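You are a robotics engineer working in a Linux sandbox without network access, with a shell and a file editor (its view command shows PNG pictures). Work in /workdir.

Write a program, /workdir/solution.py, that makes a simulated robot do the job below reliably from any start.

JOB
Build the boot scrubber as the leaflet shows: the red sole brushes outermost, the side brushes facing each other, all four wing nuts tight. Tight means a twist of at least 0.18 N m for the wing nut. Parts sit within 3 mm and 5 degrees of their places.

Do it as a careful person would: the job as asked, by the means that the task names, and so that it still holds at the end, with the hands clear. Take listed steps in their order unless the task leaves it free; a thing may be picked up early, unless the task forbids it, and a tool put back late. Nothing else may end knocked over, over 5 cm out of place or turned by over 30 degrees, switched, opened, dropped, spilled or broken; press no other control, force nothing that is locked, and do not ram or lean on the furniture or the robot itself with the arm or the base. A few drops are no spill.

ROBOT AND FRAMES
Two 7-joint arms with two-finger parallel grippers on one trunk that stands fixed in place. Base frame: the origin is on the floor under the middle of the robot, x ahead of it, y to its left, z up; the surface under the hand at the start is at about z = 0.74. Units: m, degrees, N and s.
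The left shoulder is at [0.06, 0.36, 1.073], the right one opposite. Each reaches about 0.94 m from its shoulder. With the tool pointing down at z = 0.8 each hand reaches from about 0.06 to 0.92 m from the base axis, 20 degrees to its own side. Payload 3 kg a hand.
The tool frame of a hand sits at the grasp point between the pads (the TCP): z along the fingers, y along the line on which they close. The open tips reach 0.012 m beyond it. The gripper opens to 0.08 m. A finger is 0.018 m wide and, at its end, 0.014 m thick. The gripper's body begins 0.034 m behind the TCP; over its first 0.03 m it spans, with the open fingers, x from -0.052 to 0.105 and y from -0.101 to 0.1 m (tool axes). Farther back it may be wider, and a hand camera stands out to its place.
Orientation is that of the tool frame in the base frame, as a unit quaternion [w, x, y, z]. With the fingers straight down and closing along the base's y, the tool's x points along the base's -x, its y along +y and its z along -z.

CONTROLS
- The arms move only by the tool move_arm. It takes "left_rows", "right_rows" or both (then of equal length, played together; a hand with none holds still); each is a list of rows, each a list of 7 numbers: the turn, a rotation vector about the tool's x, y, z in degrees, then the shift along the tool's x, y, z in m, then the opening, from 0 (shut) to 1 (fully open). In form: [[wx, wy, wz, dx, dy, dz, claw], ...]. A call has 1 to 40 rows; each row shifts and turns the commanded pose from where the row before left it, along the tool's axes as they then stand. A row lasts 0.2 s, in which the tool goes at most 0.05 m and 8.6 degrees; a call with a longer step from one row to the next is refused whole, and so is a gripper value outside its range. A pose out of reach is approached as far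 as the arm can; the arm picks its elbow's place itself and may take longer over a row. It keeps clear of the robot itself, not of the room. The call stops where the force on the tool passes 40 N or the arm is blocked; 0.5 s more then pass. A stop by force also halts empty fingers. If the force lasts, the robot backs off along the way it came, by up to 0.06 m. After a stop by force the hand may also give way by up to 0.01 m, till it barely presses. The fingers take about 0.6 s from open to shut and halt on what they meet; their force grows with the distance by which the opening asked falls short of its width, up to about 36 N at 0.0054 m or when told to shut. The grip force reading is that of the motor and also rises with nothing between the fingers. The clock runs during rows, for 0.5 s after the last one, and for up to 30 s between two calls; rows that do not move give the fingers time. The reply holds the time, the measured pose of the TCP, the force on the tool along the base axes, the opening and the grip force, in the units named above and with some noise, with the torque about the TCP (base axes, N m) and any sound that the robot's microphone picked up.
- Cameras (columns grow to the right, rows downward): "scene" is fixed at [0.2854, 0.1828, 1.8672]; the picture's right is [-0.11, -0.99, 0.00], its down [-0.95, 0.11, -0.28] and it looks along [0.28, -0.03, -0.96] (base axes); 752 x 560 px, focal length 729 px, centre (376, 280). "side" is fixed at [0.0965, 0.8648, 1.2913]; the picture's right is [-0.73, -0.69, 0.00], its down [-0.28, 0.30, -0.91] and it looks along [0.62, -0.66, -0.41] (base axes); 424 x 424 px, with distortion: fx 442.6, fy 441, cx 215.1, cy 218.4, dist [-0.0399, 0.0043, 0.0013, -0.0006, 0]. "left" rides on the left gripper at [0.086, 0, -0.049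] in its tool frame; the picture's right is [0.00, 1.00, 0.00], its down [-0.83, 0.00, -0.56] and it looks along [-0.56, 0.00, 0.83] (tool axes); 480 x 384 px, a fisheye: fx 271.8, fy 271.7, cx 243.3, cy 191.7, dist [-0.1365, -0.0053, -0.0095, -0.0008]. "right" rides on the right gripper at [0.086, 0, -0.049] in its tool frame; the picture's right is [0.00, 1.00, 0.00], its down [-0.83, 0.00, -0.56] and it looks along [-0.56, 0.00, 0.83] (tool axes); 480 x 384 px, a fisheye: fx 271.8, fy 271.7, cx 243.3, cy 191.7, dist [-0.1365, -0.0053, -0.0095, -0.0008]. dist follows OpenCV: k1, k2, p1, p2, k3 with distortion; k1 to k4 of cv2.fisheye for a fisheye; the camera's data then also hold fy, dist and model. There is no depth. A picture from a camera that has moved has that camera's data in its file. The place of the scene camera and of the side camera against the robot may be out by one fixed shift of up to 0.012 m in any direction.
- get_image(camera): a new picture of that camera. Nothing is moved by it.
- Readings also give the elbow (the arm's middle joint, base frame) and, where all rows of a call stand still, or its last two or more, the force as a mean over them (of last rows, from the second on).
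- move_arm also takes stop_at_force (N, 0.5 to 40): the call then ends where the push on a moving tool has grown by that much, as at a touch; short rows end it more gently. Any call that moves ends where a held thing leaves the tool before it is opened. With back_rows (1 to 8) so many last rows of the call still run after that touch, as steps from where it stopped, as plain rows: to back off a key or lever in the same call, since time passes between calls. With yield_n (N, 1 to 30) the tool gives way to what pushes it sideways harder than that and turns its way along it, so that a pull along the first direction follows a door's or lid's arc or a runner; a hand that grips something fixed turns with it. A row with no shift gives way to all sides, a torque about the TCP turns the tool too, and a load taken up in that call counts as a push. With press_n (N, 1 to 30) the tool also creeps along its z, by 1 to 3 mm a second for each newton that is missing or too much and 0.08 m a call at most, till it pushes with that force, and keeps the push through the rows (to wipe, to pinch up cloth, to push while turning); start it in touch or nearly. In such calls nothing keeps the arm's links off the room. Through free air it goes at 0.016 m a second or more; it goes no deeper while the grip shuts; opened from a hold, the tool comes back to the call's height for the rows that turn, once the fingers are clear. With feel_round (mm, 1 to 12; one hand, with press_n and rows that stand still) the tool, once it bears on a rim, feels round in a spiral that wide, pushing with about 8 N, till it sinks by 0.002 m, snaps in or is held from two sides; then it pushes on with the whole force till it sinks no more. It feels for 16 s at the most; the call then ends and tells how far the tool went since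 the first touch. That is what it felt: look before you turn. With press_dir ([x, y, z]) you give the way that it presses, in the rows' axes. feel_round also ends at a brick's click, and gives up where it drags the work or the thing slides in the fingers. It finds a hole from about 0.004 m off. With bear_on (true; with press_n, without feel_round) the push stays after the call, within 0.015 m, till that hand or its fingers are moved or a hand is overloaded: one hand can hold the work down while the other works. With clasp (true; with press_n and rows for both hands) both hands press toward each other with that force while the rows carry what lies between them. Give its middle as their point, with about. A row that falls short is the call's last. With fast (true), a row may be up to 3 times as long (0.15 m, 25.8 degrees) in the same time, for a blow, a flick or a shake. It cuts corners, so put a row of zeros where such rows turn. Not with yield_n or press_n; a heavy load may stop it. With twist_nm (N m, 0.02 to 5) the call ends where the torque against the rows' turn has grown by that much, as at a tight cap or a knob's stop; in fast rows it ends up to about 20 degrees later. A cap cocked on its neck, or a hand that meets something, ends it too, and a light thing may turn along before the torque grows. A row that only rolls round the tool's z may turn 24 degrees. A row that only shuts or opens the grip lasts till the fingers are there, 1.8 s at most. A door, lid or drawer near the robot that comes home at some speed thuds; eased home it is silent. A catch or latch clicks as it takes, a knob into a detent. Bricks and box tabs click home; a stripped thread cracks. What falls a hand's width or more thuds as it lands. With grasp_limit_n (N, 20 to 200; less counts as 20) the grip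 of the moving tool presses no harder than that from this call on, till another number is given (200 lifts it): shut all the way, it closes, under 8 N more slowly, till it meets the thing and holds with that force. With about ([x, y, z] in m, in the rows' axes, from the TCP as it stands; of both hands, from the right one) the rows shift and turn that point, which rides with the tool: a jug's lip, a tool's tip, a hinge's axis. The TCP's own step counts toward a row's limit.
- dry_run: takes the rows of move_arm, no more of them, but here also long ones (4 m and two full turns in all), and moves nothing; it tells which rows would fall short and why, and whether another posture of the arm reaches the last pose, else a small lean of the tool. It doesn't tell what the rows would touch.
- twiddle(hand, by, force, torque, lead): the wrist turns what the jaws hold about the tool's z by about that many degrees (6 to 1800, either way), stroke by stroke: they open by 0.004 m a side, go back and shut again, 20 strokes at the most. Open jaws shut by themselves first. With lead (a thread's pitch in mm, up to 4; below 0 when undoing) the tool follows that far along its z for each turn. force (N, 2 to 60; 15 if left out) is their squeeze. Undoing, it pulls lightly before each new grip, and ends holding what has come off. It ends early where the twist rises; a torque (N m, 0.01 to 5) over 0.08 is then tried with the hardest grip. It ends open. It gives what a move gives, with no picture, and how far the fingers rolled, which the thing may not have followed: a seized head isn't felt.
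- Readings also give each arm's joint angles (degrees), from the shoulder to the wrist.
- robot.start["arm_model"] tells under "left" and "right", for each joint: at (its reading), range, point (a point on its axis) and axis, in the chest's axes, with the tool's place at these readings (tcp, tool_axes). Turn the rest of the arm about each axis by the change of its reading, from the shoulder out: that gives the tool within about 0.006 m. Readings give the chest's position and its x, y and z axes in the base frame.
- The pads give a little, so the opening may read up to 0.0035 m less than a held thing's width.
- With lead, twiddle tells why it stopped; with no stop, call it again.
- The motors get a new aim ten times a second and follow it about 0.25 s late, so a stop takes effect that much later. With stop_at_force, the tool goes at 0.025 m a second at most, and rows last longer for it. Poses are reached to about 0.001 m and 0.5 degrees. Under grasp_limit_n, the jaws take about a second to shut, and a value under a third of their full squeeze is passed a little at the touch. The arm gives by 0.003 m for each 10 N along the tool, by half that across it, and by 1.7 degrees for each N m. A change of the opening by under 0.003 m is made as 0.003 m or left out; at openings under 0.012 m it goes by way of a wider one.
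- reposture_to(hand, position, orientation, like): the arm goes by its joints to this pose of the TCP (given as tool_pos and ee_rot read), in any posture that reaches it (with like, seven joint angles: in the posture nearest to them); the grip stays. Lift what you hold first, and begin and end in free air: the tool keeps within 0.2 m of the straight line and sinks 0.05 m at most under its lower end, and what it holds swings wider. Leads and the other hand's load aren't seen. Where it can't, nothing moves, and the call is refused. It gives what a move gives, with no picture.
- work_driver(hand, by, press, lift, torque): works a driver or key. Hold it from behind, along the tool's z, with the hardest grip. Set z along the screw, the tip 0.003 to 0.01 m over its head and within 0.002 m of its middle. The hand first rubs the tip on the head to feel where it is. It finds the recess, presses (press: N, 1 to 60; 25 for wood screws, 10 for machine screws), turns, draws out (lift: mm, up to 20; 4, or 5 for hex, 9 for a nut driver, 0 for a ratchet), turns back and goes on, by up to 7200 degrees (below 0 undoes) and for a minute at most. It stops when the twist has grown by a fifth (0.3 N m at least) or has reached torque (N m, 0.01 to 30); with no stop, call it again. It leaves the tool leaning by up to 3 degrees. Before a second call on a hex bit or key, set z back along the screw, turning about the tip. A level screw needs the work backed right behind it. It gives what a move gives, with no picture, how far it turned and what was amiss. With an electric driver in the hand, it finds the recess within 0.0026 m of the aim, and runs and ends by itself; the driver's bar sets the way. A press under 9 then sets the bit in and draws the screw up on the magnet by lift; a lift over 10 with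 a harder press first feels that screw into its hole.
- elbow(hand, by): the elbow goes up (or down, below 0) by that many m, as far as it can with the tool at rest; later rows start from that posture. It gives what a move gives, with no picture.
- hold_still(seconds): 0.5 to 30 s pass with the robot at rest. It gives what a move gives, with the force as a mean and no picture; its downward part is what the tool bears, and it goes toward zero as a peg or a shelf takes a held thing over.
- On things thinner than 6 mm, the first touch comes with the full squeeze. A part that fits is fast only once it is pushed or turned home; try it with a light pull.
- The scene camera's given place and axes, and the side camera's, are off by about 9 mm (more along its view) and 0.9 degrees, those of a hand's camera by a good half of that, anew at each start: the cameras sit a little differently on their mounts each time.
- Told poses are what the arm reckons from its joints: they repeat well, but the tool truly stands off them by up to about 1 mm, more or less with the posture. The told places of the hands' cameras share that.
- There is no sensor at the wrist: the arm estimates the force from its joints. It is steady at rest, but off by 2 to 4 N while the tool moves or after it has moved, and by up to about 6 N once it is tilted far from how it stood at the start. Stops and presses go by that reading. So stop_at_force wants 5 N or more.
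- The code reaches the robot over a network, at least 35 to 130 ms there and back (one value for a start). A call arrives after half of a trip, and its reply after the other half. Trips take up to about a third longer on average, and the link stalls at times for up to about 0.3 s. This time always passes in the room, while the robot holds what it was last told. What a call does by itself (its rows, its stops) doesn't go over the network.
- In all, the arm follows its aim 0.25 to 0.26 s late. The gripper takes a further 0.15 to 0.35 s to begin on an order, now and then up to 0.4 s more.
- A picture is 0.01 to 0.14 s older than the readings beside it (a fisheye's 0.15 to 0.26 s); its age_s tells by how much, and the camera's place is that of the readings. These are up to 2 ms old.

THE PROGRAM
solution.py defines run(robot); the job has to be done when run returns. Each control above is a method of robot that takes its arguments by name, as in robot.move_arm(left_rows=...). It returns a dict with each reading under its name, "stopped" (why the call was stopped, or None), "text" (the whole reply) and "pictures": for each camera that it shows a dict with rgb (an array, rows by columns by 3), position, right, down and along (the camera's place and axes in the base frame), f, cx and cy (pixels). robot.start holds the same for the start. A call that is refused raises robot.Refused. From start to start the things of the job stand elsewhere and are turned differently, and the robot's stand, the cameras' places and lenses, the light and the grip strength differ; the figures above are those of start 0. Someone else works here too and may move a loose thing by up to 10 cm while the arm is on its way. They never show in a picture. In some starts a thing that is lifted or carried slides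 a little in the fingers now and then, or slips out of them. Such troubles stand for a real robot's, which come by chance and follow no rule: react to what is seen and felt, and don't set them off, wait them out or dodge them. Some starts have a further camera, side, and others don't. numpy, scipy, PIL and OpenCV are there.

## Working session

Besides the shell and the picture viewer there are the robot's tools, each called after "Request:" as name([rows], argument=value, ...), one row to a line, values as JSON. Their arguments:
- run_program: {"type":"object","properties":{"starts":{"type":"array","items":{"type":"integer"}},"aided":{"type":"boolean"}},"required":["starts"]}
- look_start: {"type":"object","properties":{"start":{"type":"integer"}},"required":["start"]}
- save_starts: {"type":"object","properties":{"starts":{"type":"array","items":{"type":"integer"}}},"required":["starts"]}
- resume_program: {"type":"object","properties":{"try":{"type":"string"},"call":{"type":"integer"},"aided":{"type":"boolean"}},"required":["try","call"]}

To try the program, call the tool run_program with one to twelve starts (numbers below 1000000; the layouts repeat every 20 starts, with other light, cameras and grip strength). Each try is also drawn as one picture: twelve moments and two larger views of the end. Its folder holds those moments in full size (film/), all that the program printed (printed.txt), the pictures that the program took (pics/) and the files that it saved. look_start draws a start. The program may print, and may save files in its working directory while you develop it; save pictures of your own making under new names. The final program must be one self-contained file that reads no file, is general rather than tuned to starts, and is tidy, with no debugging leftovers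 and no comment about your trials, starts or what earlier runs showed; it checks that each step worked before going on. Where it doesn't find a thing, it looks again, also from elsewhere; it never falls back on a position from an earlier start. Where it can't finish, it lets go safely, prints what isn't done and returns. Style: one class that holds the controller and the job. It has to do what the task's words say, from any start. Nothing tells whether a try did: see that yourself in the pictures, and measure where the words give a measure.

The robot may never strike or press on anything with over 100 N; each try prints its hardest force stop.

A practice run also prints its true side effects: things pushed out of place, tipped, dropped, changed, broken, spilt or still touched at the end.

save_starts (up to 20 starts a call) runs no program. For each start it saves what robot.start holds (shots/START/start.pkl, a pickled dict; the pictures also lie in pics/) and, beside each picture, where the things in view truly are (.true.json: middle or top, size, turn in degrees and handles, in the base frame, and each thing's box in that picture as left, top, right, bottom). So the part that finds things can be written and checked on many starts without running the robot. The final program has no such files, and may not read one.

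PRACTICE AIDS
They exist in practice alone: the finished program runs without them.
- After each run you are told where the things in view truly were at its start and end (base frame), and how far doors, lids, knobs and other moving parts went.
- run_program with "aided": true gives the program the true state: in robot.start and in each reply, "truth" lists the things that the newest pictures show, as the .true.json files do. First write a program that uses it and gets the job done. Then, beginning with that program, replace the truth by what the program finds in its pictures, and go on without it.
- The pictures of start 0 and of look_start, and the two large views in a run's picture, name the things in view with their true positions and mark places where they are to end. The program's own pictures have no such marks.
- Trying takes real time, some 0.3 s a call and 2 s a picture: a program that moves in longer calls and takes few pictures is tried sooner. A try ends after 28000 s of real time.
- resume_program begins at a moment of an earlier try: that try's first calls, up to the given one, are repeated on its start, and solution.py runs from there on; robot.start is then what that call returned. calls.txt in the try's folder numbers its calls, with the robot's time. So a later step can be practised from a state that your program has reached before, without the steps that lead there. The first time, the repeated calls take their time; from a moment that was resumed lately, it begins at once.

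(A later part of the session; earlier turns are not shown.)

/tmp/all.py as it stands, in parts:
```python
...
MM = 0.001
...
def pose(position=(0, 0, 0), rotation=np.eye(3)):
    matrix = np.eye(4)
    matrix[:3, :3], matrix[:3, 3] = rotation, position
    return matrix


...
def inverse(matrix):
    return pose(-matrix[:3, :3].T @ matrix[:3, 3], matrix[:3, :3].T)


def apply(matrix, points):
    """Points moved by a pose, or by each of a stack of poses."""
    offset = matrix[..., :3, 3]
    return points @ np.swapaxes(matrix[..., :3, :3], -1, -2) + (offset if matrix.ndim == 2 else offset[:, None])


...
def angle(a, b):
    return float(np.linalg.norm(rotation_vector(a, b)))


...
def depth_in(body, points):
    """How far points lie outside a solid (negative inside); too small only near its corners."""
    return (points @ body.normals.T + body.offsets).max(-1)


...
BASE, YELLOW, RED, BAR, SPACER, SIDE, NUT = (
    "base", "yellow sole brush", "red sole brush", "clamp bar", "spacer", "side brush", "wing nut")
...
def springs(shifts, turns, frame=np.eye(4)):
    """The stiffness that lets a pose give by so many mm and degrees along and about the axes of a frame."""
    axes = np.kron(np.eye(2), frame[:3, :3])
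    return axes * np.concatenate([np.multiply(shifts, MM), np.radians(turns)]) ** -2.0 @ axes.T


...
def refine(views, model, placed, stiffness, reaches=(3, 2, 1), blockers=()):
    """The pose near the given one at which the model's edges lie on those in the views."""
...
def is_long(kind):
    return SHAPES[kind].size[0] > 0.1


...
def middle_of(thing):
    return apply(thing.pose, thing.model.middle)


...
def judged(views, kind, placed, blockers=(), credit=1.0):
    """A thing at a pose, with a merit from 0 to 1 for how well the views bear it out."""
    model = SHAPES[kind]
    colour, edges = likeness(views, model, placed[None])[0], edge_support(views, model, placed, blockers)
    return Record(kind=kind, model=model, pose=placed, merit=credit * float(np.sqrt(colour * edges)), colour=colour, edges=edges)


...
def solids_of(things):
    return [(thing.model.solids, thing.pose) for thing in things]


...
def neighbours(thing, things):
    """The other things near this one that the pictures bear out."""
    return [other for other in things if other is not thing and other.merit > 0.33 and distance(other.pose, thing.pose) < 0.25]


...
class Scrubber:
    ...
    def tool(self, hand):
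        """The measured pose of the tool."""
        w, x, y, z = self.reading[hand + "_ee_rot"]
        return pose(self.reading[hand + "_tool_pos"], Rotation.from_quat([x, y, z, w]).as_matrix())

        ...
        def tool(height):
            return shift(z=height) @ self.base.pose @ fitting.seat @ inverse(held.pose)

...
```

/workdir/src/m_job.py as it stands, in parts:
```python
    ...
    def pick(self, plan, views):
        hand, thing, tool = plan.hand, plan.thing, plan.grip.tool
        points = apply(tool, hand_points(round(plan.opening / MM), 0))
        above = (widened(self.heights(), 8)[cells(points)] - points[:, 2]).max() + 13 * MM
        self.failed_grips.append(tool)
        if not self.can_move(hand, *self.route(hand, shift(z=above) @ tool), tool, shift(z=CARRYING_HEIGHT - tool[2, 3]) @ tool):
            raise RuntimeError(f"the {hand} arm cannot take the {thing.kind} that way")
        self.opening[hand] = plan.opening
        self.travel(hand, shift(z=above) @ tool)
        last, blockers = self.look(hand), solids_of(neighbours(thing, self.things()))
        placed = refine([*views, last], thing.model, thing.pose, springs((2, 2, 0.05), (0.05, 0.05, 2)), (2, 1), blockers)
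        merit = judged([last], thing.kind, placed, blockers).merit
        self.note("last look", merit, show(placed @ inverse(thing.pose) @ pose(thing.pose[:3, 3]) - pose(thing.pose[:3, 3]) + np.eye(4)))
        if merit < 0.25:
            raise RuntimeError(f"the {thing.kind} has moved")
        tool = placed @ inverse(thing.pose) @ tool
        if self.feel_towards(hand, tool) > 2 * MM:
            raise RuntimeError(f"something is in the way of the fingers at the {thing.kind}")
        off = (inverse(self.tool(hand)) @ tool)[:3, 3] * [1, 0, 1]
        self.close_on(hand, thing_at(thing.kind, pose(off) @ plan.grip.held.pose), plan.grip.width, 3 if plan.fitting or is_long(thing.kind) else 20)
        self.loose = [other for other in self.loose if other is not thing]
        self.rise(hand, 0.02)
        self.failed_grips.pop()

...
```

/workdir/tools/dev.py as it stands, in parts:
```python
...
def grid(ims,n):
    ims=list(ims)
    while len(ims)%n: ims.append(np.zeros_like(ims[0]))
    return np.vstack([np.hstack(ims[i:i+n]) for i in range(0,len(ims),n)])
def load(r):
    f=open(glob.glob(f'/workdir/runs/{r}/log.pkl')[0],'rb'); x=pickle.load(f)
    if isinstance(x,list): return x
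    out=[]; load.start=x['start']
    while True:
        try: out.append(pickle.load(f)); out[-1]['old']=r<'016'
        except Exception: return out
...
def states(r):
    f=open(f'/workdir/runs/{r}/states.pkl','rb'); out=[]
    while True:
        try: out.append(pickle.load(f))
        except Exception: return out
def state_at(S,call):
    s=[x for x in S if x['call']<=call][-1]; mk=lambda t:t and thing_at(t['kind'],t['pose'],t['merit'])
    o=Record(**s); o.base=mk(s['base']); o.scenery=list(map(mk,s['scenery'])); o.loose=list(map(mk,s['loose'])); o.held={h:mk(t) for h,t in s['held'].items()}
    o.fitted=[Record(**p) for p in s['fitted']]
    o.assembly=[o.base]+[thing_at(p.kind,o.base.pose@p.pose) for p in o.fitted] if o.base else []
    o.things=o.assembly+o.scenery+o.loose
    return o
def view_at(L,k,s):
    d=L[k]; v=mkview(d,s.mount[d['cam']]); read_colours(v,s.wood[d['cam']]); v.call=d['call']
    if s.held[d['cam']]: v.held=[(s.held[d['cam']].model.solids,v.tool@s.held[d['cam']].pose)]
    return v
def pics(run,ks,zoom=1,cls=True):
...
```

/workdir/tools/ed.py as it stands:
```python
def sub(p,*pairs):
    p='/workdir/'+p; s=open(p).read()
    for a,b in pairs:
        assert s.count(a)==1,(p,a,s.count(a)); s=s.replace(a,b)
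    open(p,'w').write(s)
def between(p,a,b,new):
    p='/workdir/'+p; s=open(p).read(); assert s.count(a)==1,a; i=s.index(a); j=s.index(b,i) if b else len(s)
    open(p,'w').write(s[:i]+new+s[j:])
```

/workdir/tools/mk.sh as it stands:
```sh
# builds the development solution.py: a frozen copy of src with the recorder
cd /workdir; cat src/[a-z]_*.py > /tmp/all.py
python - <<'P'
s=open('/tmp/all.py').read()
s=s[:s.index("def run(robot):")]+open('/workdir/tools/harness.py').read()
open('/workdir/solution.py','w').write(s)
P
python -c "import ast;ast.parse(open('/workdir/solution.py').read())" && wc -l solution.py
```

```bash
cd /workdir && cat > /tmp/a.py <<'E'
exec(open('/workdir/tools/dev.py').read())
ims=pics('017_start107',[22,23,24,50],1,True)
cv2.imwrite('/workdir/v/a.png',grid(ims,4))
L=load('017_start107'); S=states('017_start107')
for k in (22,23,24,37,50,63):
    s=state_at(S,L[k]['call']+(k in(22,23))*4); v=view_at(L,k,s)
    t=min([t for t in s.loose if t.kind==YELLOW],key=lambda t:t.pose[0,3])
    j=judged([v],t.kind,t.pose,solids_of(neighbours(t,s.things))); print(k,j.merit,j.colour,j.edges)
E
python /tmp/a.py
```

```text
22 0.5737592577934265 0.7061575 0.46618445307326656
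23 0.5922108292579651 0.6552391 0.5352453460965949
24 0.1830039769411087 0.55032754 0.06085549758109237
37 0.12146330624818802 0.5271669 0.027986078432543932
50 0.21125102043151855 0.4846184 0.09208687476272426
63 0.31988024711608887 0.5840789 0.1751875723328209
```

View /workdir/v/a.png

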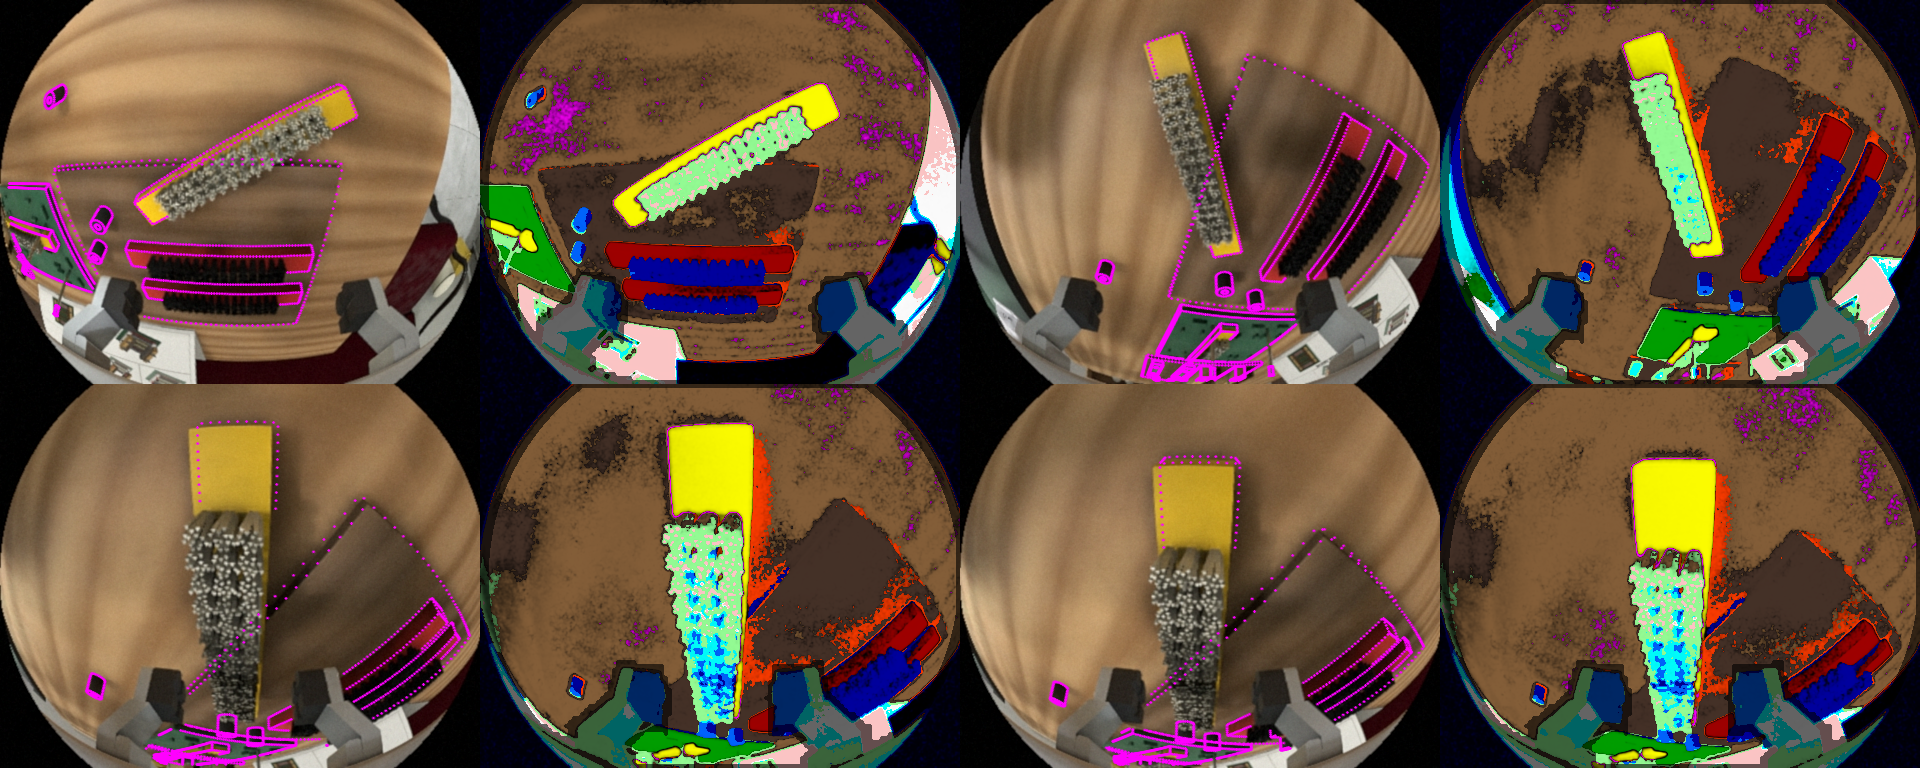

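```bash
cd /workdir && grep "probe\|twiddle" runs/017_start100/out.txt | cut -c1-200; grep -h "last look" runs/015_*/out.txt runs/017_*/out.txt | awk '{print $6}' | sort -n | head -30 | tr '\n' ' '
```

```text
930 c480 p118 twiddle None 720.0 5
978 c483 p118 twiddle the twist at the wrist rose to the torque asked for 251.0 6
1185 c567 p129 twiddle None 720.0 5
1247 c570 p129 twiddle the twist at the wrist rose to the torque asked for 285.0 7
1467 c654 p140 twiddle None 720.0 5
1536 c657 p140 twiddle the twist at the wrist rose to the torque asked for 205.0 8
1774 c757 p154 twiddle None 720.0 5
1796 c760 p154 twiddle the twist at the wrist rose to the torque asked for 148.0 3
1834 c769 p156 twiddle the twist at the wrist rose to the torque asked for 97.0 4
1876 c778 p158 twiddle the twist at the wrist rose to the torque asked for 125.0 4
1914 c787 p160 twiddle the twist at the wrist rose to the torque asked for 98.0 4
1955 c796 p162 twiddle the twist at the wrist rose to the torque asked for 97.0 4
1974 c806 p164 probe []
1980 c811 p164 probe 1 0.08 0.014 []
1988 c816 p164 probe 2 -0.18 0.014 []
1995 c821 p164 probe 3 0.48 0.014 []
2010 c828 p166 probe []
2016 c833 p166 probe 1 -0.05 0.014 []
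2023 c838 p166 probe 2 -0.01 0.014 []
2031 c843 p166 probe 3 0.04 0.014 []
2038 c848 p166 probe 4 0.26 0.014 []
2045 c853 p166 probe 5 0.29 0.014 []
2053 c858 p166 probe 6 0.29 0.014 []
2060 c863 p166 probe 7 1.34 0.015 []
0.0 0.015 0.084 0.084 0.102 0.171 0.175 0.185 0.189 0.198 0.203 0.242 0.274 0.281 0.313 0.315 0.315 0.322 0.323 0.327 0.342 0.35 0.354 0.374 0.375 0.386 0.388 0.392 0.394 0.398 
```

```bash
cd /workdir && grep -h "probe" runs/015_start{1,3,6,8}/out.txt | cut -c1-150; sed -n '/^83[0-9] /,/^865 /p' runs/017_start100/calls2.txt | cut -c1-170
```

```text
2023 c787 p162 probe [([0.481, -0.121, 0.845], 5.0, [0.835, 0.854])]
2028 c792 p162 probe 1 -0.03 0.014 [([0.481, -0.121, 0.845], 5.0, [0.835, 0.854])]
2036 c797 p162 probe 2 -0.08 0.014 [([0.481, -0.121, 0.845], 5.0, [0.835, 0.854])]
2043 c802 p162 probe 3 -0.03 0.014 [([0.481, -0.121, 0.845], 5.0, [0.835, 0.854])]
2051 c807 p162 probe 4 0.56 0.017 [([0.481, -0.121, 0.845], 4.0, [0.835, 0.854])]
2066 c814 p164 probe [([0.499, -0.031, 0.845], -76.0, [0.836, 0.854])]
2072 c819 p164 probe 1 0.04 0.014 [([0.499, -0.031, 0.845], -76.0, [0.836, 0.854])]
2079 c824 p164 probe 2 -0.05 0.014 [([0.499, -0.031, 0.845], -76.0, [0.836, 0.854])]
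2087 c829 p164 probe 3 -0.07 0.014 [([0.499, -0.031, 0.845], -76.0, [0.836, 0.854])]
2094 c834 p164 probe 4 0.52 0.017 [([0.499, -0.031, 0.845], -78.0, [0.836, 0.854])]
2054 c852 p180 probe [([0.599, 0.106, 0.845], -113.0, [0.836, 0.854])]
2060 c857 p180 probe 1 0.06 0.014 [([0.599, 0.106, 0.845], -113.0, [0.836, 0.854])]
2067 c862 p180 probe 2 0.02 0.014 [([0.599, 0.106, 0.845], -113.0, [0.836, 0.854])]
2076 c867 p180 probe 3 0.0 0.014 [([0.599, 0.106, 0.845], -113.0, [0.836, 0.854])]
2083 c872 p180 probe 4 0.87 0.017 [([0.599, 0.106, 0.845], -114.0, [0.836, 0.854])]
2097 c879 p182 probe [([0.691, 0.106, 0.845], -103.0, [0.835, 0.854])]
2103 c884 p182 probe 1 0.17 0.014 [([0.691, 0.106, 0.845], -103.0, [0.835, 0.854])]
2110 c889 p182 probe 2 -0.01 0.014 [([0.691, 0.106, 0.845], -103.0, [0.835, 0.854])]
2118 c894 p182 probe 3 -0.02 0.014 [([0.691, 0.106, 0.845], -103.0, [0.835, 0.854])]
2126 c899 p182 probe 4 0.61 0.014 [([0.691, 0.106, 0.845], -110.0, [0.835, 0.854])]
2058 c817 p174 probe []
2064 c822 p174 probe 1 0.1 0.014 []
2071 c827 p174 probe 2 -0.03 0.014 []
2079 c832 p174 probe 3 0.25 0.014 []
2087 c837 p174 probe 4 0.56 0.014 []
2101 c844 p176 probe [([0.649, 0.148, 0.845], -179.0, [0.835, 0.854])]
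2107 c849 p176 probe 1 0.07 0.014 [([0.649, 0.148, 0.845], -179.0, [0.835, 0.854])]
2114 c854 p176 probe 2 0.01 0.014 [([0.649, 0.148, 0.845], -179.0, [0.835, 0.854])]
2121 c859 p176 probe 3 0.07 0.014 [([0.649, 0.148, 0.845], -179.0, [0.835, 0.854])]
2129 c864 p176 probe 4 1.12 0.015 [([0.649, 0.148, 0.845], 180.0, [0.835, 0.854])]
2018 c783 p161 probe []
2025 c788 p161 probe 1 0.28 0.014 []
2033 c793 p161 probe 2 0.0 0.014 []
2040 c798 p161 probe 3 0.18 0.014 []
2048 c803 p161 probe 4 0.68 0.015 []
2062 c810 p163 probe [([0.664, 0.03, 0.845], -102.0, [0.836, 0.854])]
2068 c815 p163 probe 1 0.01 0.014 [([0.663, 0.031, 0.845], -102.0, [0.836, 0.854])]
2076 c820 p163 probe 2 0.07 0.014 [([0.663, 0.031, 0.845], -102.0, [0.836, 0.854])]
2083 c825 p163 probe 3 0.14 0.014 [([0.663, 0.031, 0.845], -102.0, [0.836, 0.854])]
2091 c830 p163 probe 4 0.63 0.015 [([0.663, 0.031, 0.845], -106.0, [0.836, 0.854])]
830 2012.9 move_arm r 4  [0.6515, 0.1509, 0.8526] w 0.0136 38.4 F [-1.3, 1.8, -2.1] T [-0.06, -0.37, 0.2]  
831 2014.5 hold_still r 0 {'seconds': 1} [0.6515, 0.1509, 0.8526] w 0.0136 37.8 F [-1.7, 1.6, -1.2] T [-0.18, -0.36, 0.18]  
832 2015.6 move_arm r 1  [0.6515, 0.151, 0.8518] w 0.0456 0.1 F [-1.2, 0.6, -0.8] T [-0.03, -0.25, 0.23]  
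833 2017.2 hold_still r 0 {'seconds': 1} [0.6516, 0.151, 0.8519] w 0.0456 0.1 F [-1.1, 0.7, -0.7] T [-0.04, -0.24, 0.23]  
834 2019.1 move_arm r 1  [0.6516, 0.151, 0.8519] w 0.014 37.7 F [-0.5, 0.9, -0.7] T [-0.14, -0.24, 0.28]  
835 2020.5 move_arm r 4  [0.6516, 0.151, 0.8519] w 0.014 37.9 F [-0.5, -0.9, 1.5] T [-0.05, 0.07, 0.06]  
836 2022.0 hold_still r 0 {'seconds': 1} [0.6516, 0.151, 0.8519] w 0.014 37.7 F [0.0, -0.1, 0.6] T [0.08, 0.0, 0.01]  
837 2023.4 move_arm r 1  [0.6516, 0.1511, 0.8519] w 0.046 0.0 F [0.1, 0.1, 0.6] T [-0.02, -0.02, 0.02]  
838 2024.9 hold_still r 0 {'seconds': 1} [0.6516, 0.151, 0.8519] w 0.046 0.2 F [0.3, 0.2, 0.6] T [-0.03, 0.02, 0.02]  
839 2026.8 move_arm r 1  [0.6516, 0.151, 0.8519] w 0.014 37.5 F [0.2, 0.3, 0.9] T [-0.16, -0.03, 0.05]  
840 2028.2 move_arm r 4  [0.6516, 0.1511, 0.8519] w 0.0136 38.3 F [-1.4, -0.4, 0.6] T [0.02, -0.21, 0.04]  
841 2029.7 hold_still r 0 {'seconds': 1} [0.6516, 0.1511, 0.8519] w 0.0136 37.6 F [-1.2, -0.5, 0.8] T [0.07, -0.21, 0.06]  
842 2030.9 move_arm r 1  [0.6516, 0.1511, 0.8519] w 0.0456 0.1 F [-0.6, 0.5, -0.4] T [-0.04, -0.09, 0.01]  
843 2032.4 hold_still r 0 {'seconds': 1} [0.6516, 0.1511, 0.8519] w 0.0456 0.1 F [-0.8, 0.4, -0.4] T [-0.03, -0.11, 0.02]  
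844 2034.1 move_arm r 1  [0.6517, 0.1511, 0.8519] w 0.0136 37.9 F [-1.2, -0.5, 0.5] T [-0.09, 0.0, -0.03]  
845 2035.5 move_arm r 4  [0.6518, 0.1511, 0.8519] w 0.014 38.2 F [-2.9, -1.0, 2.4] T [0.06, -0.12, 0.34]  
846 2037.0 hold_still r 0 {'seconds': 1} [0.6518, 0.151, 0.8519] w 0.014 38.3 F [0.8, 3.1, 0.6] T [-0.23, 0.13, 0.28]  
847 2038.2 move_arm r 1  [0.6518, 0.1511, 0.8519] w 0.0458 0.0 F [-0.8, 1.1, 1.2] T [-0.1, 0.06, 0.02]  
848 2039.8 hold_still r 0 {'seconds': 1} [0.6518, 0.1511, 0.8519] w 0.0458 0.0 F [-0.7, 1.1, 1.0] T [-0.12, 0.06, 0.02]  
849 2041.3 move_arm r 1  [0.6518, 0.1511, 0.8519] w 0.014 38.0 F [-2.5, -0.7, 2.8] T [-0.01, 0.01, 0.19]  
850 2042.7 move_arm r 4  [0.6518, 0.1511, 0.8519] w 0.014 37.6 F [0.1, 0.8, 0.6] T [-0.21, -0.05, 0.39]  
851 2044.2 hold_still r 0 {'seconds': 1} [0.6519, 0.1511, 0.8519] w 0.014 38.5 F [-2.8, -1.3, 2.2] T [-0.21, -0.26, 0.31]  
852 2045.4 move_arm r 1  [0.6519, 0.151, 0.8519] w 0.0458 0.1 F [-1.9, 0.5, 0.6] T [-0.17, -0.38, 0.03]  
853 2046.9 hold_still r 0 {'seconds': 1} [0.6519, 0.151, 0.8519] w 0.0458 0.1 F [-2.0, 0.5, 0.4] T [-0.18, -0.39, 0.02]  
854 2048.2 move_arm r 1  [0.6519, 0.1511, 0.8519] w 0.014 38.1 F [-0.9, 0.9, 0.3] T [-0.17, -0.28, 0.23]  
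855 2049.5 move_arm r 4  [0.6518, 0.151, 0.8519] w 0.014 38.0 F [-0.9, 2.0, 1.6] T [-0.18, -0.15, 0.73]  
856 2051.1 hold_still r 0 {'seconds': 1} [0.6518, 0.151, 0.8519] w 0.014 37.7 F [1.9, 5.5, 0.8] T [-0.15, -0.18, 0.52]  
857 2052.6 move_arm r 1  [0.6518, 0.151, 0.8518] w 0.0458 0.0 F [-1.8, 2.2, 1.0] T [-0.29, -0.18, 0.22]  
858 2054.2 hold_still r 0 {'seconds': 1} [0.6519, 0.1511, 0.8519] w 0.0458 0.0 F [-1.8, 2.2, 1.0] T [-0.29, -0.2, 0.23]  
859 2055.9 move_arm r 1  [0.6518, 0.151, 0.8519] w 0.014 38.0 F [-3.7, 0.1, 3.1] T [-0.36, -0.24, 0.52]  
860 2057.2 move_arm r 4  [0.6518, 0.151, 0.8518] w 0.0144 37.9 F [-2.0, 2.5, 1.3] T [-0.35, -0.06, 1.28]  
861 2058.8 hold_still r 0 {'seconds': 1} [0.6517, 0.151, 0.8519] w 0.0146 37.9 F [1.0, 5.6, 0.4] T [-0.33, -0.09, 1.18]  
862 2059.9 move_arm r 1  [0.6517, 0.1499, 0.8521] w 0.0456 0.1 F [-0.4, 0.2, 1.5] T [-0.14, -0.16, -0.16]  
863 2061.5 hold_still r 0 {'seconds': 1} [0.6516, 0.15, 0.8521] w 0.0456 0.0 F [-0.3, 0.1, 1.5] T [-0.13, -0.17, -0.16]  
864 2063.9 move_arm r 9 {'stop_at_force': 20} [0.6513, 0.1503, 0.8768] w 0.0456 0.0 F [0.2, 1.5, -1.0] T [-0.14, 0.07, 0.13]  
865 2066.9 move_arm r 12  [0.5797, 0.0503, 0.9689] w 0.0796 0.0 F [-0.8, 0.4, 1.8] T [-0.08, -0.03, -0.06]  
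```

```bash
cd /workdir && cat > tools/lastlook.py <<'E'
exec(open('/workdir/tools/dev.py').read())
import os
for run in sorted(os.path.basename(p) for a in sys.argv[1:] for p in glob.glob('/workdir/runs/'+a)):
    L=load(run); S=states(run)
    for k,d in enumerate(L):
        if d['tag']!='pick': continue
        s=state_at(S,d['call']-1); last=view_at(L,k,s); views=[]; j=k-1
        while L[j]['tag']=='inspect' and len(views)<4: views.append(view_at(L,j,s)); j-=1
        def off(t):
            p=apply(inverse(t.pose),last.tool[:3,3]-Z*(last.tool[2,3]-middle_of(t)[2])); return min(depth_in(b,p[None])[0] for b in t.model.solids)
        thing=min(s.loose,key=off); blockers=solids_of(neighbours(thing,s.things))
        placed=refine([*views,last],thing.model,thing.pose,springs((2,2,0.05),(0.05,0.05,2)),(2,1),blockers)
        a=judged([last],thing.kind,placed,blockers)
        if a.merit>0.36: continue
        near=refine([last],thing.model,placed,springs((1,1,1),(5,5,1)),(8,5,3,2,1),blockers)
        b=judged([last],thing.kind,near,blockers)
        print(run,k,thing.kind,'%.2f (c%.2f e%.2f) -> %.2f (c%.2f e%.2f)'%(a.merit,a.colour,a.edges,b.merit,b.colour,b.edges),(middle_of(b)-middle_of(a))/MM,'%.1f'%angle(near,placed),flush=True)
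E
python tools/lastlook.py '015_*' '017_*'
```

```text
015_start17 18 yellow sole brush 0.32 (c0.51 e0.20) -> 0.69 (c0.52 e0.91) [-0.1   0.85  0.12] 1.7
015_start17 144 wing nut 0.32 (c0.48 e0.21) -> 0.34 (c0.43 e0.27) [0.54 0.03 0.14] 6.4
015_start17 199 wing nut 0.00 (c0.00 e0.00) -> 0.00 (c0.00 e0.00) [0. 0. 0.] 0.0
015_start19 97 side brush 0.08 (c0.05 e0.14) -> 0.07 (c0.03 e0.18) [-0.32 -0.27 -0.67] 5.1
015_start19 123 side brush 0.27 (c0.15 e0.50) -> 0.34 (c0.18 e0.63) [-0.34  0.02  0.15] 0.7
015_start19 160 wing nut 0.32 (c0.49 e0.21) -> 0.57 (c0.63 e0.52) [-0.09 -0.25  1.22] 0.7
015_start19 171 wing nut 0.24 (c0.43 e0.13) -> 0.36 (c0.43 e0.30) [-0.75 -0.38 -1.26] 8.4
015_start19 196 wing nut 0.20 (c0.33 e0.12) -> 0.21 (c0.32 e0.14) [-0.05  0.3   0.33] 3.3
015_start19 209 wing nut 0.08 (c0.06 e0.12) -> 0.10 (c0.06 e0.17) [-0.29  0.09 -0.11] 7.9
015_start19 222 wing nut 0.22 (c0.36 e0.13) -> 0.30 (c0.37 e0.25) [-0.07 -0.5  -0.45] 6.8
015_start19 235 wing nut 0.16 (c0.23 e0.11) -> 0.20 (c0.24 e0.17) [-0.48  0.97 -0.18] 5.8
015_start19 260 wing nut 0.34 (c0.50 e0.23) -> 0.43 (c0.54 e0.35) [ 0.1   0.04 -0.05] 16.1
015_start3 20 yellow sole brush 0.10 (c0.05 e0.20) -> 0.10 (c0.05 e0.17) [-0.02  0.04  0.02] 1.6
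015_start3 160 wing nut 0.28 (c0.30 e0.27) -> 0.50 (c0.37 e0.67) [-0.46  0.06  0.6 ] 10.8
015_start9 167 side brush 0.31 (c0.66 e0.15) -> 0.74 (c0.66 e0.83) [-0.41 -1.01 -1.08] 6.4
015_start9 197 wing nut 0.30 (c0.39 e0.22) -> 0.63 (c0.64 e0.62) [-0.83 -0.18 -1.77] 0.8
017_start102 24 yellow sole brush 0.01 (c0.01 e0.02) -> 0.02 (c0.01 e0.03) [0.15 0.23 0.02] 0.8
017_start104 20 yellow sole brush 0.31 (c0.52 e0.19) -> 0.70 (c0.54 e0.91) [-0.38 -0.79  0.12] 2.9
017_start107 24 yellow sole brush 0.19 (c0.55 e0.06) -> 0.71 (c0.56 e0.90) [-0.04 -1.68  0.23] 3.1
017_start107 37 yellow sole brush 0.19 (c0.52 e0.07) -> 0.73 (c0.58 e0.91) [-0.28 -1.38  0.23] 3.3
017_start107 50 yellow sole brush 0.20 (c0.48 e0.09) -> 0.63 (c0.54 e0.73) [-0.56 -1.31  0.51] 1.1
017_start107 63 yellow sole brush 0.33 (c0.60 e0.18) -> 0.69 (c0.57 e0.83) [-0.83 -1.1  -0.44] 3.7
```

```bash
cd /workdir && python - <<'E'
exec(open('/workdir/tools/ed.py').read())
sub('src/m_job.py',("""        merit = judged([last], thing.kind, placed, blockers).merit
""","""        rolled = refine([last], thing.model, placed, springs((1, 1, 1), (5, 5, 1)), (8, 5, 3, 2, 1), blockers)
        merit = judged([last], thing.kind, rolled if is_long(thing.kind) else placed, blockers).merit
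"""))
E
bash tools/mk.sh
```

```text
1870 solution.py
```

Request:
run_program(starts=[114,115,116,118,109,117,119,103])

```text
start 114: the program ran to its end; ended at 1970 s after 814 calls; force stops 0; side effects: none; picture: runs/018_start114/film.png
truly, at the start (base frame, m): scrubber base middle [0.696, 0.006, 0.795], turned -96.0 degrees; stiff sole brush middle [0.663, 0.326, 0.765], turned -86.0 degrees; soft sole brush middle [0.498, 0.313, 0.763], turned 109.0 degrees; soft sole brush middle [0.744, 0.393, 0.765], turned -103.0 degrees; stiff sole brush middle [0.613, 0.334, 0.765], turned -90.0 degrees; clamp bar middle [0.527, -0.229, 0.754], turned 175.0 degrees; side brush middle [0.662, -0.235, 0.767], turned 0.0 degrees; clamp bar middle [0.59, -0.235, 0.754], turned 0.0 degrees; side brush middle [0.748, -0.235, 0.767], turned 0.0 degrees; spacer middle [0.548, 0.194, 0.76], turned -90.0 degrees; spacer middle [0.585, 0.175, 0.76], turned -163.0 degrees; spacer middle [0.617, 0.149, 0.749], turned -7.0 degrees; spacer middle [0.727, 0.232, 0.76], turned 52.0 degrees; wing nut middle [0.549, -0.402, 0.756], turned -177.0 degrees; wing nut middle [0.639, -0.348, 0.756], turned 50.0 degrees; wing nut middle [0.683, -0.37, 0.758], turned -90.0 degrees
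truly, at the end (base frame, m): scrubber base middle [0.649, 0.008, 0.795], turned -96.0 degrees; stiff sole brush middle [0.58, 0.016, 0.77], turned -97.0 degrees; soft sole brush middle [0.625, 0.011, 0.77], turned 84.0 degrees; soft sole brush middle [0.671, 0.006, 0.77], turned 84.0 degrees; stiff sole brush middle [0.717, 0.001, 0.77], turned -96.0 degrees; clamp bar middle [0.658, 0.092, 0.773], turned 84.0 degrees; side brush middle [0.657, 0.079, 0.818], turned -96.0 degrees; clamp bar middle [0.639, -0.076, 0.773], turned -96.0 degrees; side brush middle [0.641, -0.063, 0.818], turned 84.0 degrees; spacer middle [0.594, -0.071, 0.789], turned -105.0 degrees; spacer middle [0.704, 0.087, 0.789], turned -178.0 degrees; spacer middle [0.685, -0.081, 0.788], turned 67.0 degrees; spacer middle [0.613, 0.097, 0.789], turned 29.0 degrees; wing nut middle [0.593, -0.071, 0.845], turned -96.0 degrees; wing nut middle [0.704, 0.087, 0.845], turned -83.0 degrees; wing nut middle [0.612, 0.098, 0.845], turned -177.0 degrees

start 115: the program ran to its end; ended at 2260 s after 1002 calls; force stops 0; side effects: none; picture: runs/018_start115/film.png
truly, at the start (base frame, m): scrubber base middle [0.633, 0.106, 0.795], turned -91.0 degrees; stiff sole brush middle [0.766, 0.406, 0.765], turned 174.0 degrees; soft sole brush middle [0.465, 0.447, 0.761], turned -47.0 degrees; soft sole brush middle [0.714, 0.302, 0.765], turned -5.0 degrees; stiff sole brush middle [0.614, 0.435, 0.765], turned -92.0 degrees; clamp bar middle [0.528, -0.131, 0.754], turned 0.0 degrees; side brush middle [0.655, -0.131, 0.767], turned 0.0 degrees; clamp bar middle [0.584, -0.131, 0.754], turned 0.0 degrees; side brush middle [0.741, -0.131, 0.767], turned 0.0 degrees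; spacer middle [0.532, 0.306, 0.76], turned -7.0 degrees; spacer middle [0.65, 0.246, 0.749], turned 178.0 degrees; spacer middle [0.575, 0.381, 0.76], turned -91.0 degrees; spacer middle [0.791, 0.356, 0.749], turned 90.0 degrees; wing nut middle [0.726, -0.266, 0.756], turned 102.0 degrees; wing nut middle [0.585, -0.255, 0.756], turned -73.0 degrees; wing nut middle [0.654, -0.253, 0.756], turned 55.0 degrees
truly, at the end (base frame, m): scrubber base middle [0.569, 0.108, 0.795], turned -91.0 degrees; stiff sole brush middle [0.5, 0.109, 0.77], turned 89.0 degrees; soft sole brush middle [0.592, 0.108, 0.77], turned -91.0 degrees; soft sole brush middle [0.546, 0.108, 0.77], turned -91.0 degrees; stiff sole brush middle [0.637, 0.108, 0.77], turned -91.0 degrees; clamp bar middle [0.57, 0.192, 0.773], turned 89.0 degrees; side brush middle [0.571, 0.179, 0.818], turned -90.0 degrees; clamp bar middle [0.567, 0.024, 0.773], turned -91.0 degrees; side brush middle [0.568, 0.036, 0.818], turned 89.0 degrees; spacer middle [0.616, 0.192, 0.789], turned -2.0 degrees; spacer middle [0.614, 0.022, 0.789], turned -152.0 degrees; spacer middle [0.524, 0.193, 0.789], turned -125.0 degrees; spacer middle [0.522, 0.024, 0.789], turned 56.0 degrees; wing nut middle [0.522, 0.023, 0.845], turned -4.0 degrees; wing nut middle [0.616, 0.192, 0.845], turned -70.0 degrees; wing nut middle [0.524, 0.193, 0.845], turned 2.0 degrees

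start 116: the program ran to its end; ended at 2426 s after 988 calls; force stops 0; side effects: none; picture: runs/018_start116/film.png
truly, at the start (base frame, m): scrubber base middle [0.619, -0.081, 0.795], turned -84.0 degrees; stiff sole brush middle [0.678, 0.237, 0.765], turned -90.0 degrees; soft sole brush middle [0.446, 0.216, 0.761], turned 7.0 degrees; soft sole brush middle [0.792, 0.279, 0.763], turned -58.0 degrees; stiff sole brush middle [0.612, 0.237, 0.765], turned -90.0 degrees; clamp bar middle [0.534, -0.335, 0.754], turned 0.0 degrees; side brush middle [0.662, -0.335, 0.767], turned 0.0 degrees; clamp bar middle [0.59, -0.335, 0.754], turned 0.0 degrees; side brush middle [0.748, -0.335, 0.767], turned 0.0 degrees; spacer middle [0.448, 0.275, 0.751], turned -152.0 degrees; spacer middle [0.645, 0.099, 0.76], turned -48.0 degrees; spacer middle [0.703, 0.105, 0.76], turned 129.0 degrees; spacer middle [0.758, 0.075, 0.76], turned 115.0 degrees; wing nut middle [0.555, -0.515, 0.748], turned -31.0 degrees; wing nut middle [0.629, -0.461, 0.756], turned -88.0 degrees; wing nut middle [0.683, -0.47, 0.758], turned -90.0 degrees
truly, at the end (base frame, m): scrubber base middle [0.578, -0.084, 0.795], turned -83.0 degrees; stiff sole brush middle [0.647, -0.076, 0.77], turned -83.0 degrees; soft sole brush middle [0.556, -0.087, 0.77], turned -83.0 degrees; soft sole brush middle [0.601, -0.081, 0.77], turned -83.0 degrees; stiff sole brush middle [0.51, -0.092, 0.77], turned -83.0 degrees; clamp bar middle [0.568, -0.001, 0.773], turned -83.0 degrees; side brush middle [0.57, -0.014, 0.818], turned -82.0 degrees; clamp bar middle [0.589, -0.169, 0.773], turned -83.0 degrees; side brush middle [0.587, -0.156, 0.818], turned 97.0 degrees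; spacer middle [0.634, -0.163, 0.789], turned 162.0 degrees; spacer middle [0.544, -0.174, 0.788], turned -74.0 degrees; spacer middle [0.614, 0.005, 0.789], turned 124.0 degrees; spacer middle [0.522, -0.006, 0.789], turned 121.0 degrees; wing nut middle [0.634, -0.163, 0.845], turned -18.0 degrees; wing nut middle [0.543, -0.174, 0.845], turned 92.0 degrees; wing nut middle [0.523, -0.005, 0.845], turned 137.0 degrees

start 118: the program ran to its end; ended at 1856 s after 755 calls; force stops 0; side effects: none; picture: runs/018_start118/film.png
truly, at the start (base frame, m): scrubber base middle [0.639, -0.032, 0.795], turned -165.0 degrees; stiff sole brush middle [0.694, 0.306, 0.765], turned 90.0 degrees; soft sole brush middle [0.489, 0.235, 0.761], turned -178.0 degrees; soft sole brush middle [0.828, 0.283, 0.765], turned 125.0 degrees; stiff sole brush middle [0.632, 0.294, 0.765], turned 101.0 degrees; clamp bar middle [0.584, -0.285, 0.754], turned 0.0 degrees; side brush middle [0.712, -0.285, 0.767], turned 0.0 degrees; clamp bar middle [0.64, -0.285, 0.754], turned 0.0 degrees; side brush middle [0.798, -0.285, 0.767], turned 0.0 degrees; spacer middle [0.508, 0.192, 0.751], turned -82.0 degrees; spacer middle [0.611, 0.163, 0.76], turned -59.0 degrees; spacer middle [0.697, 0.123, 0.76], turned 97.0 degrees; spacer middle [0.816, 0.131, 0.76], turned 7.0 degrees; wing nut middle [0.625, -0.439, 0.756], turned 110.0 degrees; wing nut middle [0.667, -0.42, 0.758], turned -90.0 degrees; wing nut middle [0.724, -0.401, 0.756], turned -35.0 degrees
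truly, at the end (base frame, m): scrubber base middle [0.621, -0.031, 0.795], turned -165.0 degrees; stiff sole brush middle [0.639, -0.098, 0.77], turned -165.0 degrees; soft sole brush middle [0.627, -0.053, 0.77], turned -165.0 degrees; soft sole brush middle [0.615, -0.009, 0.77], turned -165.0 degrees; stiff sole brush middle [0.603, 0.035, 0.77], turned -165.0 degrees; clamp bar middle [0.703, -0.008, 0.773], turned 15.0 degrees; side brush middle [0.691, -0.013, 0.818], turned -165.0 degrees; clamp bar middle [0.539, -0.053, 0.773], turned 15.0 degrees; side brush middle [0.552, -0.049, 0.818], turned 15.0 degrees; spacer middle [0.692, 0.035, 0.789], turned -76.0 degrees; spacer middle [0.715, -0.054, 0.789], turned -84.0 degrees; spacer middle [0.528, -0.008, 0.789], turned 117.0 degrees; spacer middle [0.551, -0.097, 0.789], turned 13.0 degrees; wing nut middle [0.528, -0.008, 0.845], turned -149.0 degrees; wing nut middle [0.692, 0.035, 0.845], turned -146.0 degrees; wing nut middle [0.715, -0.054, 0.845], turned -105.0 degrees

start 109: the program ran to its end; ended at 1758 s after 786 calls; force stops 0; side effects: none; picture: runs/018_start109/film.png
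truly, at the start (base frame, m): scrubber base middle [0.704, 0.057, 0.795], turned 0.0 degrees; stiff sole brush middle [0.728, 0.387, 0.765], turned -90.0 degrees; soft sole brush middle [0.577, 0.278, 0.765], turned -95.0 degrees; soft sole brush middle [0.794, 0.387, 0.765], turned -90.0 degrees; stiff sole brush middle [0.667, 0.368, 0.765], turned -97.0 degrees; clamp bar middle [0.584, -0.185, 0.754], turned 0.0 degrees; side brush middle [0.712, -0.185, 0.767], turned 0.0 degrees; clamp bar middle [0.64, -0.185, 0.754], turned 0.0 degrees; side brush middle [0.798, -0.185, 0.767], turned 0.0 degrees; spacer middle [0.528, 0.452, 0.751], turned -32.0 degrees; spacer middle [0.693, 0.225, 0.76], turned -10.0 degrees; spacer middle [0.728, 0.247, 0.76], turned -90.0 degrees; spacer middle [0.788, 0.229, 0.76], turned 152.0 degrees; wing nut middle [0.601, -0.32, 0.758], turned -90.0 degrees; wing nut middle [0.675, -0.313, 0.756], turned -121.0 degrees; wing nut middle [0.733, -0.32, 0.758], turned -90.0 degrees
truly, at the end (base frame, m): scrubber base middle [0.605, 0.059, 0.795], turned 0.0 degrees; stiff sole brush middle [0.604, 0.128, 0.77], turned 0.0 degrees; soft sole brush middle [0.605, 0.036, 0.77], turned 0.0 degrees; soft sole brush middle [0.605, 0.081, 0.77], turned 0.0 degrees; stiff sole brush middle [0.605, -0.011, 0.77], turned 0.0 degrees; clamp bar middle [0.521, 0.058, 0.773], turned 0.0 degrees; side brush middle [0.533, 0.059, 0.818], turned 1.0 degrees; clamp bar middle [0.691, 0.059, 0.773], turned 0.0 degrees; side brush middle [0.677, 0.059, 0.818], turned -180.0 degrees; spacer middle [0.52, 0.012, 0.789], turned -80.0 degrees; spacer middle [0.69, 0.105, 0.789], turned -22.0 degrees; spacer middle [0.52, 0.104, 0.789], turned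 -115.0 degrees; spacer middle [0.69, 0.013, 0.789], turned 131.0 degrees; wing nut middle [0.69, 0.013, 0.845], turned -174.0 degrees; wing nut middle [0.69, 0.105, 0.845], turned 13.0 degrees; wing nut middle [0.52, 0.012, 0.845], turned -96.0 degrees

start 117: the program ran to its end; ended at 2244 s after 911 calls; force stops 0; side effects: none; picture: runs/018_start117/film.png
truly, at the start (base frame, m): scrubber base middle [0.625, -0.035, 0.795], turned -90.0 degrees; stiff sole brush middle [0.673, 0.271, 0.765], turned -89.0 degrees; soft sole brush middle [0.471, 0.255, 0.762], turned 45.0 degrees; soft sole brush middle [0.739, 0.272, 0.765], turned -89.0 degrees; stiff sole brush middle [0.585, 0.327, 0.765], turned -89.0 degrees; clamp bar middle [0.534, -0.285, 0.754], turned 0.0 degrees; side brush middle [0.662, -0.285, 0.767], turned 0.0 degrees; clamp bar middle [0.59, -0.285, 0.754], turned 0.0 degrees; side brush middle [0.734, -0.284, 0.767], turned -3.0 degrees; spacer middle [0.556, 0.153, 0.76], turned 173.0 degrees; spacer middle [0.685, 0.106, 0.76], turned 111.0 degrees; spacer middle [0.6, 0.126, 0.76], turned -63.0 degrees; spacer middle [0.795, 0.266, 0.749], turned -81.0 degrees; wing nut middle [0.584, -0.445, 0.756], turned 144.0 degrees; wing nut middle [0.634, -0.423, 0.756], turned 157.0 degrees; wing nut middle [0.69, -0.405, 0.756], turned 110.0 degrees
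truly, at the end (base frame, m): scrubber base middle [0.623, -0.036, 0.795], turned -90.0 degrees; stiff sole brush middle [0.554, -0.036, 0.77], turned -90.0 degrees; soft sole brush middle [0.646, -0.036, 0.77], turned -90.0 degrees; soft sole brush middle [0.6, -0.036, 0.77], turned -90.0 degrees; stiff sole brush middle [0.692, -0.036, 0.77], turned -90.0 degrees; clamp bar middle [0.623, 0.048, 0.773], turned -90.0 degrees; side brush middle [0.622, 0.035, 0.818], turned -89.0 degrees; clamp bar middle [0.624, -0.122, 0.773], turned -89.0 degrees; side brush middle [0.623, -0.108, 0.818], turned 91.0 degrees; spacer middle [0.576, 0.048, 0.789], turned 138.0 degrees; spacer middle [0.578, -0.122, 0.789], turned 165.0 degrees; spacer middle [0.669, 0.049, 0.788], turned -38.0 degrees; spacer middle [0.669, -0.121, 0.788], turned -85.0 degrees; wing nut middle [0.577, 0.048, 0.845], turned -79.0 degrees; wing nut middle [0.669, 0.049, 0.845], turned -178.0 degrees; wing nut middle [0.578, -0.122, 0.845], turned -73.0 degrees

start 119: the program ran to its end; ended at 2281 s after 976 calls; force stops 0; side effects: none; picture: runs/018_start119/film.png
truly, at the start (base frame, m): scrubber base middle [0.671, -0.051, 0.795], turned -91.0 degrees; stiff sole brush middle [0.728, 0.287, 0.765], turned -90.0 degrees; soft sole brush middle [0.494, 0.187, 0.756], turned -91.0 degrees; soft sole brush middle [0.793, 0.332, 0.765], turned 78.0 degrees; stiff sole brush middle [0.662, 0.287, 0.765], turned -90.0 degrees; clamp bar middle [0.584, -0.285, 0.754], turned 0.0 degrees; side brush middle [0.712, -0.285, 0.767], turned 0.0 degrees; clamp bar middle [0.64, -0.285, 0.754], turned 0.0 degrees; side brush middle [0.798, -0.285, 0.767], turned 0.0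 degrees; spacer middle [0.612, 0.281, 0.76], turned -67.0 degrees; spacer middle [0.63, 0.156, 0.76], turned 59.0 degrees; spacer middle [0.65, 0.096, 0.749], turned 3.0 degrees; spacer middle [0.794, 0.147, 0.76], turned -90.0 degrees; wing nut middle [0.601, -0.42, 0.758], turned -90.0 degrees; wing nut middle [0.638, -0.409, 0.756], turned 37.0 degrees; wing nut middle [0.76, -0.409, 0.756], turned -137.0 degrees
truly, at the end (base frame, m): scrubber base middle [0.617, -0.051, 0.795], turned -91.0 degrees; stiff sole brush middle [0.686, -0.051, 0.77], turned -91.0 degrees; soft sole brush middle [0.594, -0.051, 0.77], turned -90.0 degrees; soft sole brush middle [0.64, -0.051, 0.77], turned 89.0 degrees; stiff sole brush middle [0.548, -0.049, 0.77], turned 89.0 degrees; clamp bar middle [0.618, 0.033, 0.773], turned -91.0 degrees; side brush middle [0.618, 0.021, 0.818], turned -91.0 degrees; clamp bar middle [0.617, -0.135, 0.773], turned -91.0 degrees; side brush middle [0.617, -0.123, 0.818], turned 89.0 degrees; spacer middle [0.571, -0.135, 0.789], turned -87.0 degrees; spacer middle [0.573, 0.035, 0.789], turned 48.0 degrees; spacer middle [0.662, -0.137, 0.789], turned 57.0 degrees; spacer middle [0.664, 0.033, 0.789], turned -107.0 degrees; wing nut middle [0.573, 0.035, 0.845], turned -123.0 degrees; wing nut middle [0.57, -0.135, 0.845], turned -87.0 degrees; wing nut middle [0.665, 0.033, 0.845], turned -97.0 degrees

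start 103: the program ran to its end; ended at 2137 s after 869 calls; force stops 0; side effects: none; picture: runs/018_start103/film.png
truly, at the start (base frame, m): scrubber base middle [0.681, 0.02, 0.795], turned -91.0 degrees; stiff sole brush middle [0.724, 0.345, 0.765], turned -89.0 degrees; soft sole brush middle [0.5, 0.259, 0.756], turned -96.0 degrees; soft sole brush middle [0.836, 0.355, 0.764], turned 46.0 degrees; stiff sole brush middle [0.658, 0.344, 0.765], turned -89.0 degrees; clamp bar middle [0.584, -0.235, 0.754], turned 0.0 degrees; side brush middle [0.697, -0.208, 0.767], turned -3.0 degrees; clamp bar middle [0.64, -0.235, 0.754], turned 0.0 degrees; side brush middle [0.798, -0.235, 0.767], turned 0.0 degrees; spacer middle [0.542, 0.27, 0.749], turned 94.0 degrees; spacer middle [0.747, 0.198, 0.76], turned 167.0 degrees; spacer middle [0.697, 0.179, 0.76], turned 58.0 degrees; spacer middle [0.812, 0.238, 0.76], turned 92.0 degrees; wing nut middle [0.601, -0.37, 0.758], turned -90.0 degrees; wing nut middle [0.654, -0.351, 0.756], turned -18.0 degrees; wing nut middle [0.735, -0.345, 0.756], turned -76.0 degrees
truly, at the end (base frame, m): scrubber base middle [0.64, 0.017, 0.795], turned -90.0 degrees; stiff sole brush middle [0.571, 0.017, 0.77], turned -90.0 degrees; soft sole brush middle [0.663, 0.017, 0.77], turned -90.0 degrees; soft sole brush middle [0.617, 0.017, 0.77], turned 90.0 degrees; stiff sole brush middle [0.709, 0.018, 0.77], turned -90.0 degrees; clamp bar middle [0.641, 0.102, 0.773], turned -90.0 degrees; side brush middle [0.641, 0.088, 0.818], turned -90.0 degrees; clamp bar middle [0.64, -0.067, 0.773], turned -90.0 degrees; side brush middle [0.64, -0.055, 0.818], turned 90.0 degrees; spacer middle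 [0.686, -0.067, 0.789], turned -54.0 degrees; spacer middle [0.686, 0.102, 0.789], turned 160.0 degrees; spacer middle [0.594, -0.067, 0.789], turned 73.0 degrees; spacer middle [0.594, 0.102, 0.789], turned 78.0 degrees; wing nut middle [0.594, 0.102, 0.845], turned 178.0 degrees; wing nut middle [0.594, -0.068, 0.845], turned -170.0 degrees; wing nut middle [0.686, 0.103, 0.845], turned -104.0 degrees
```

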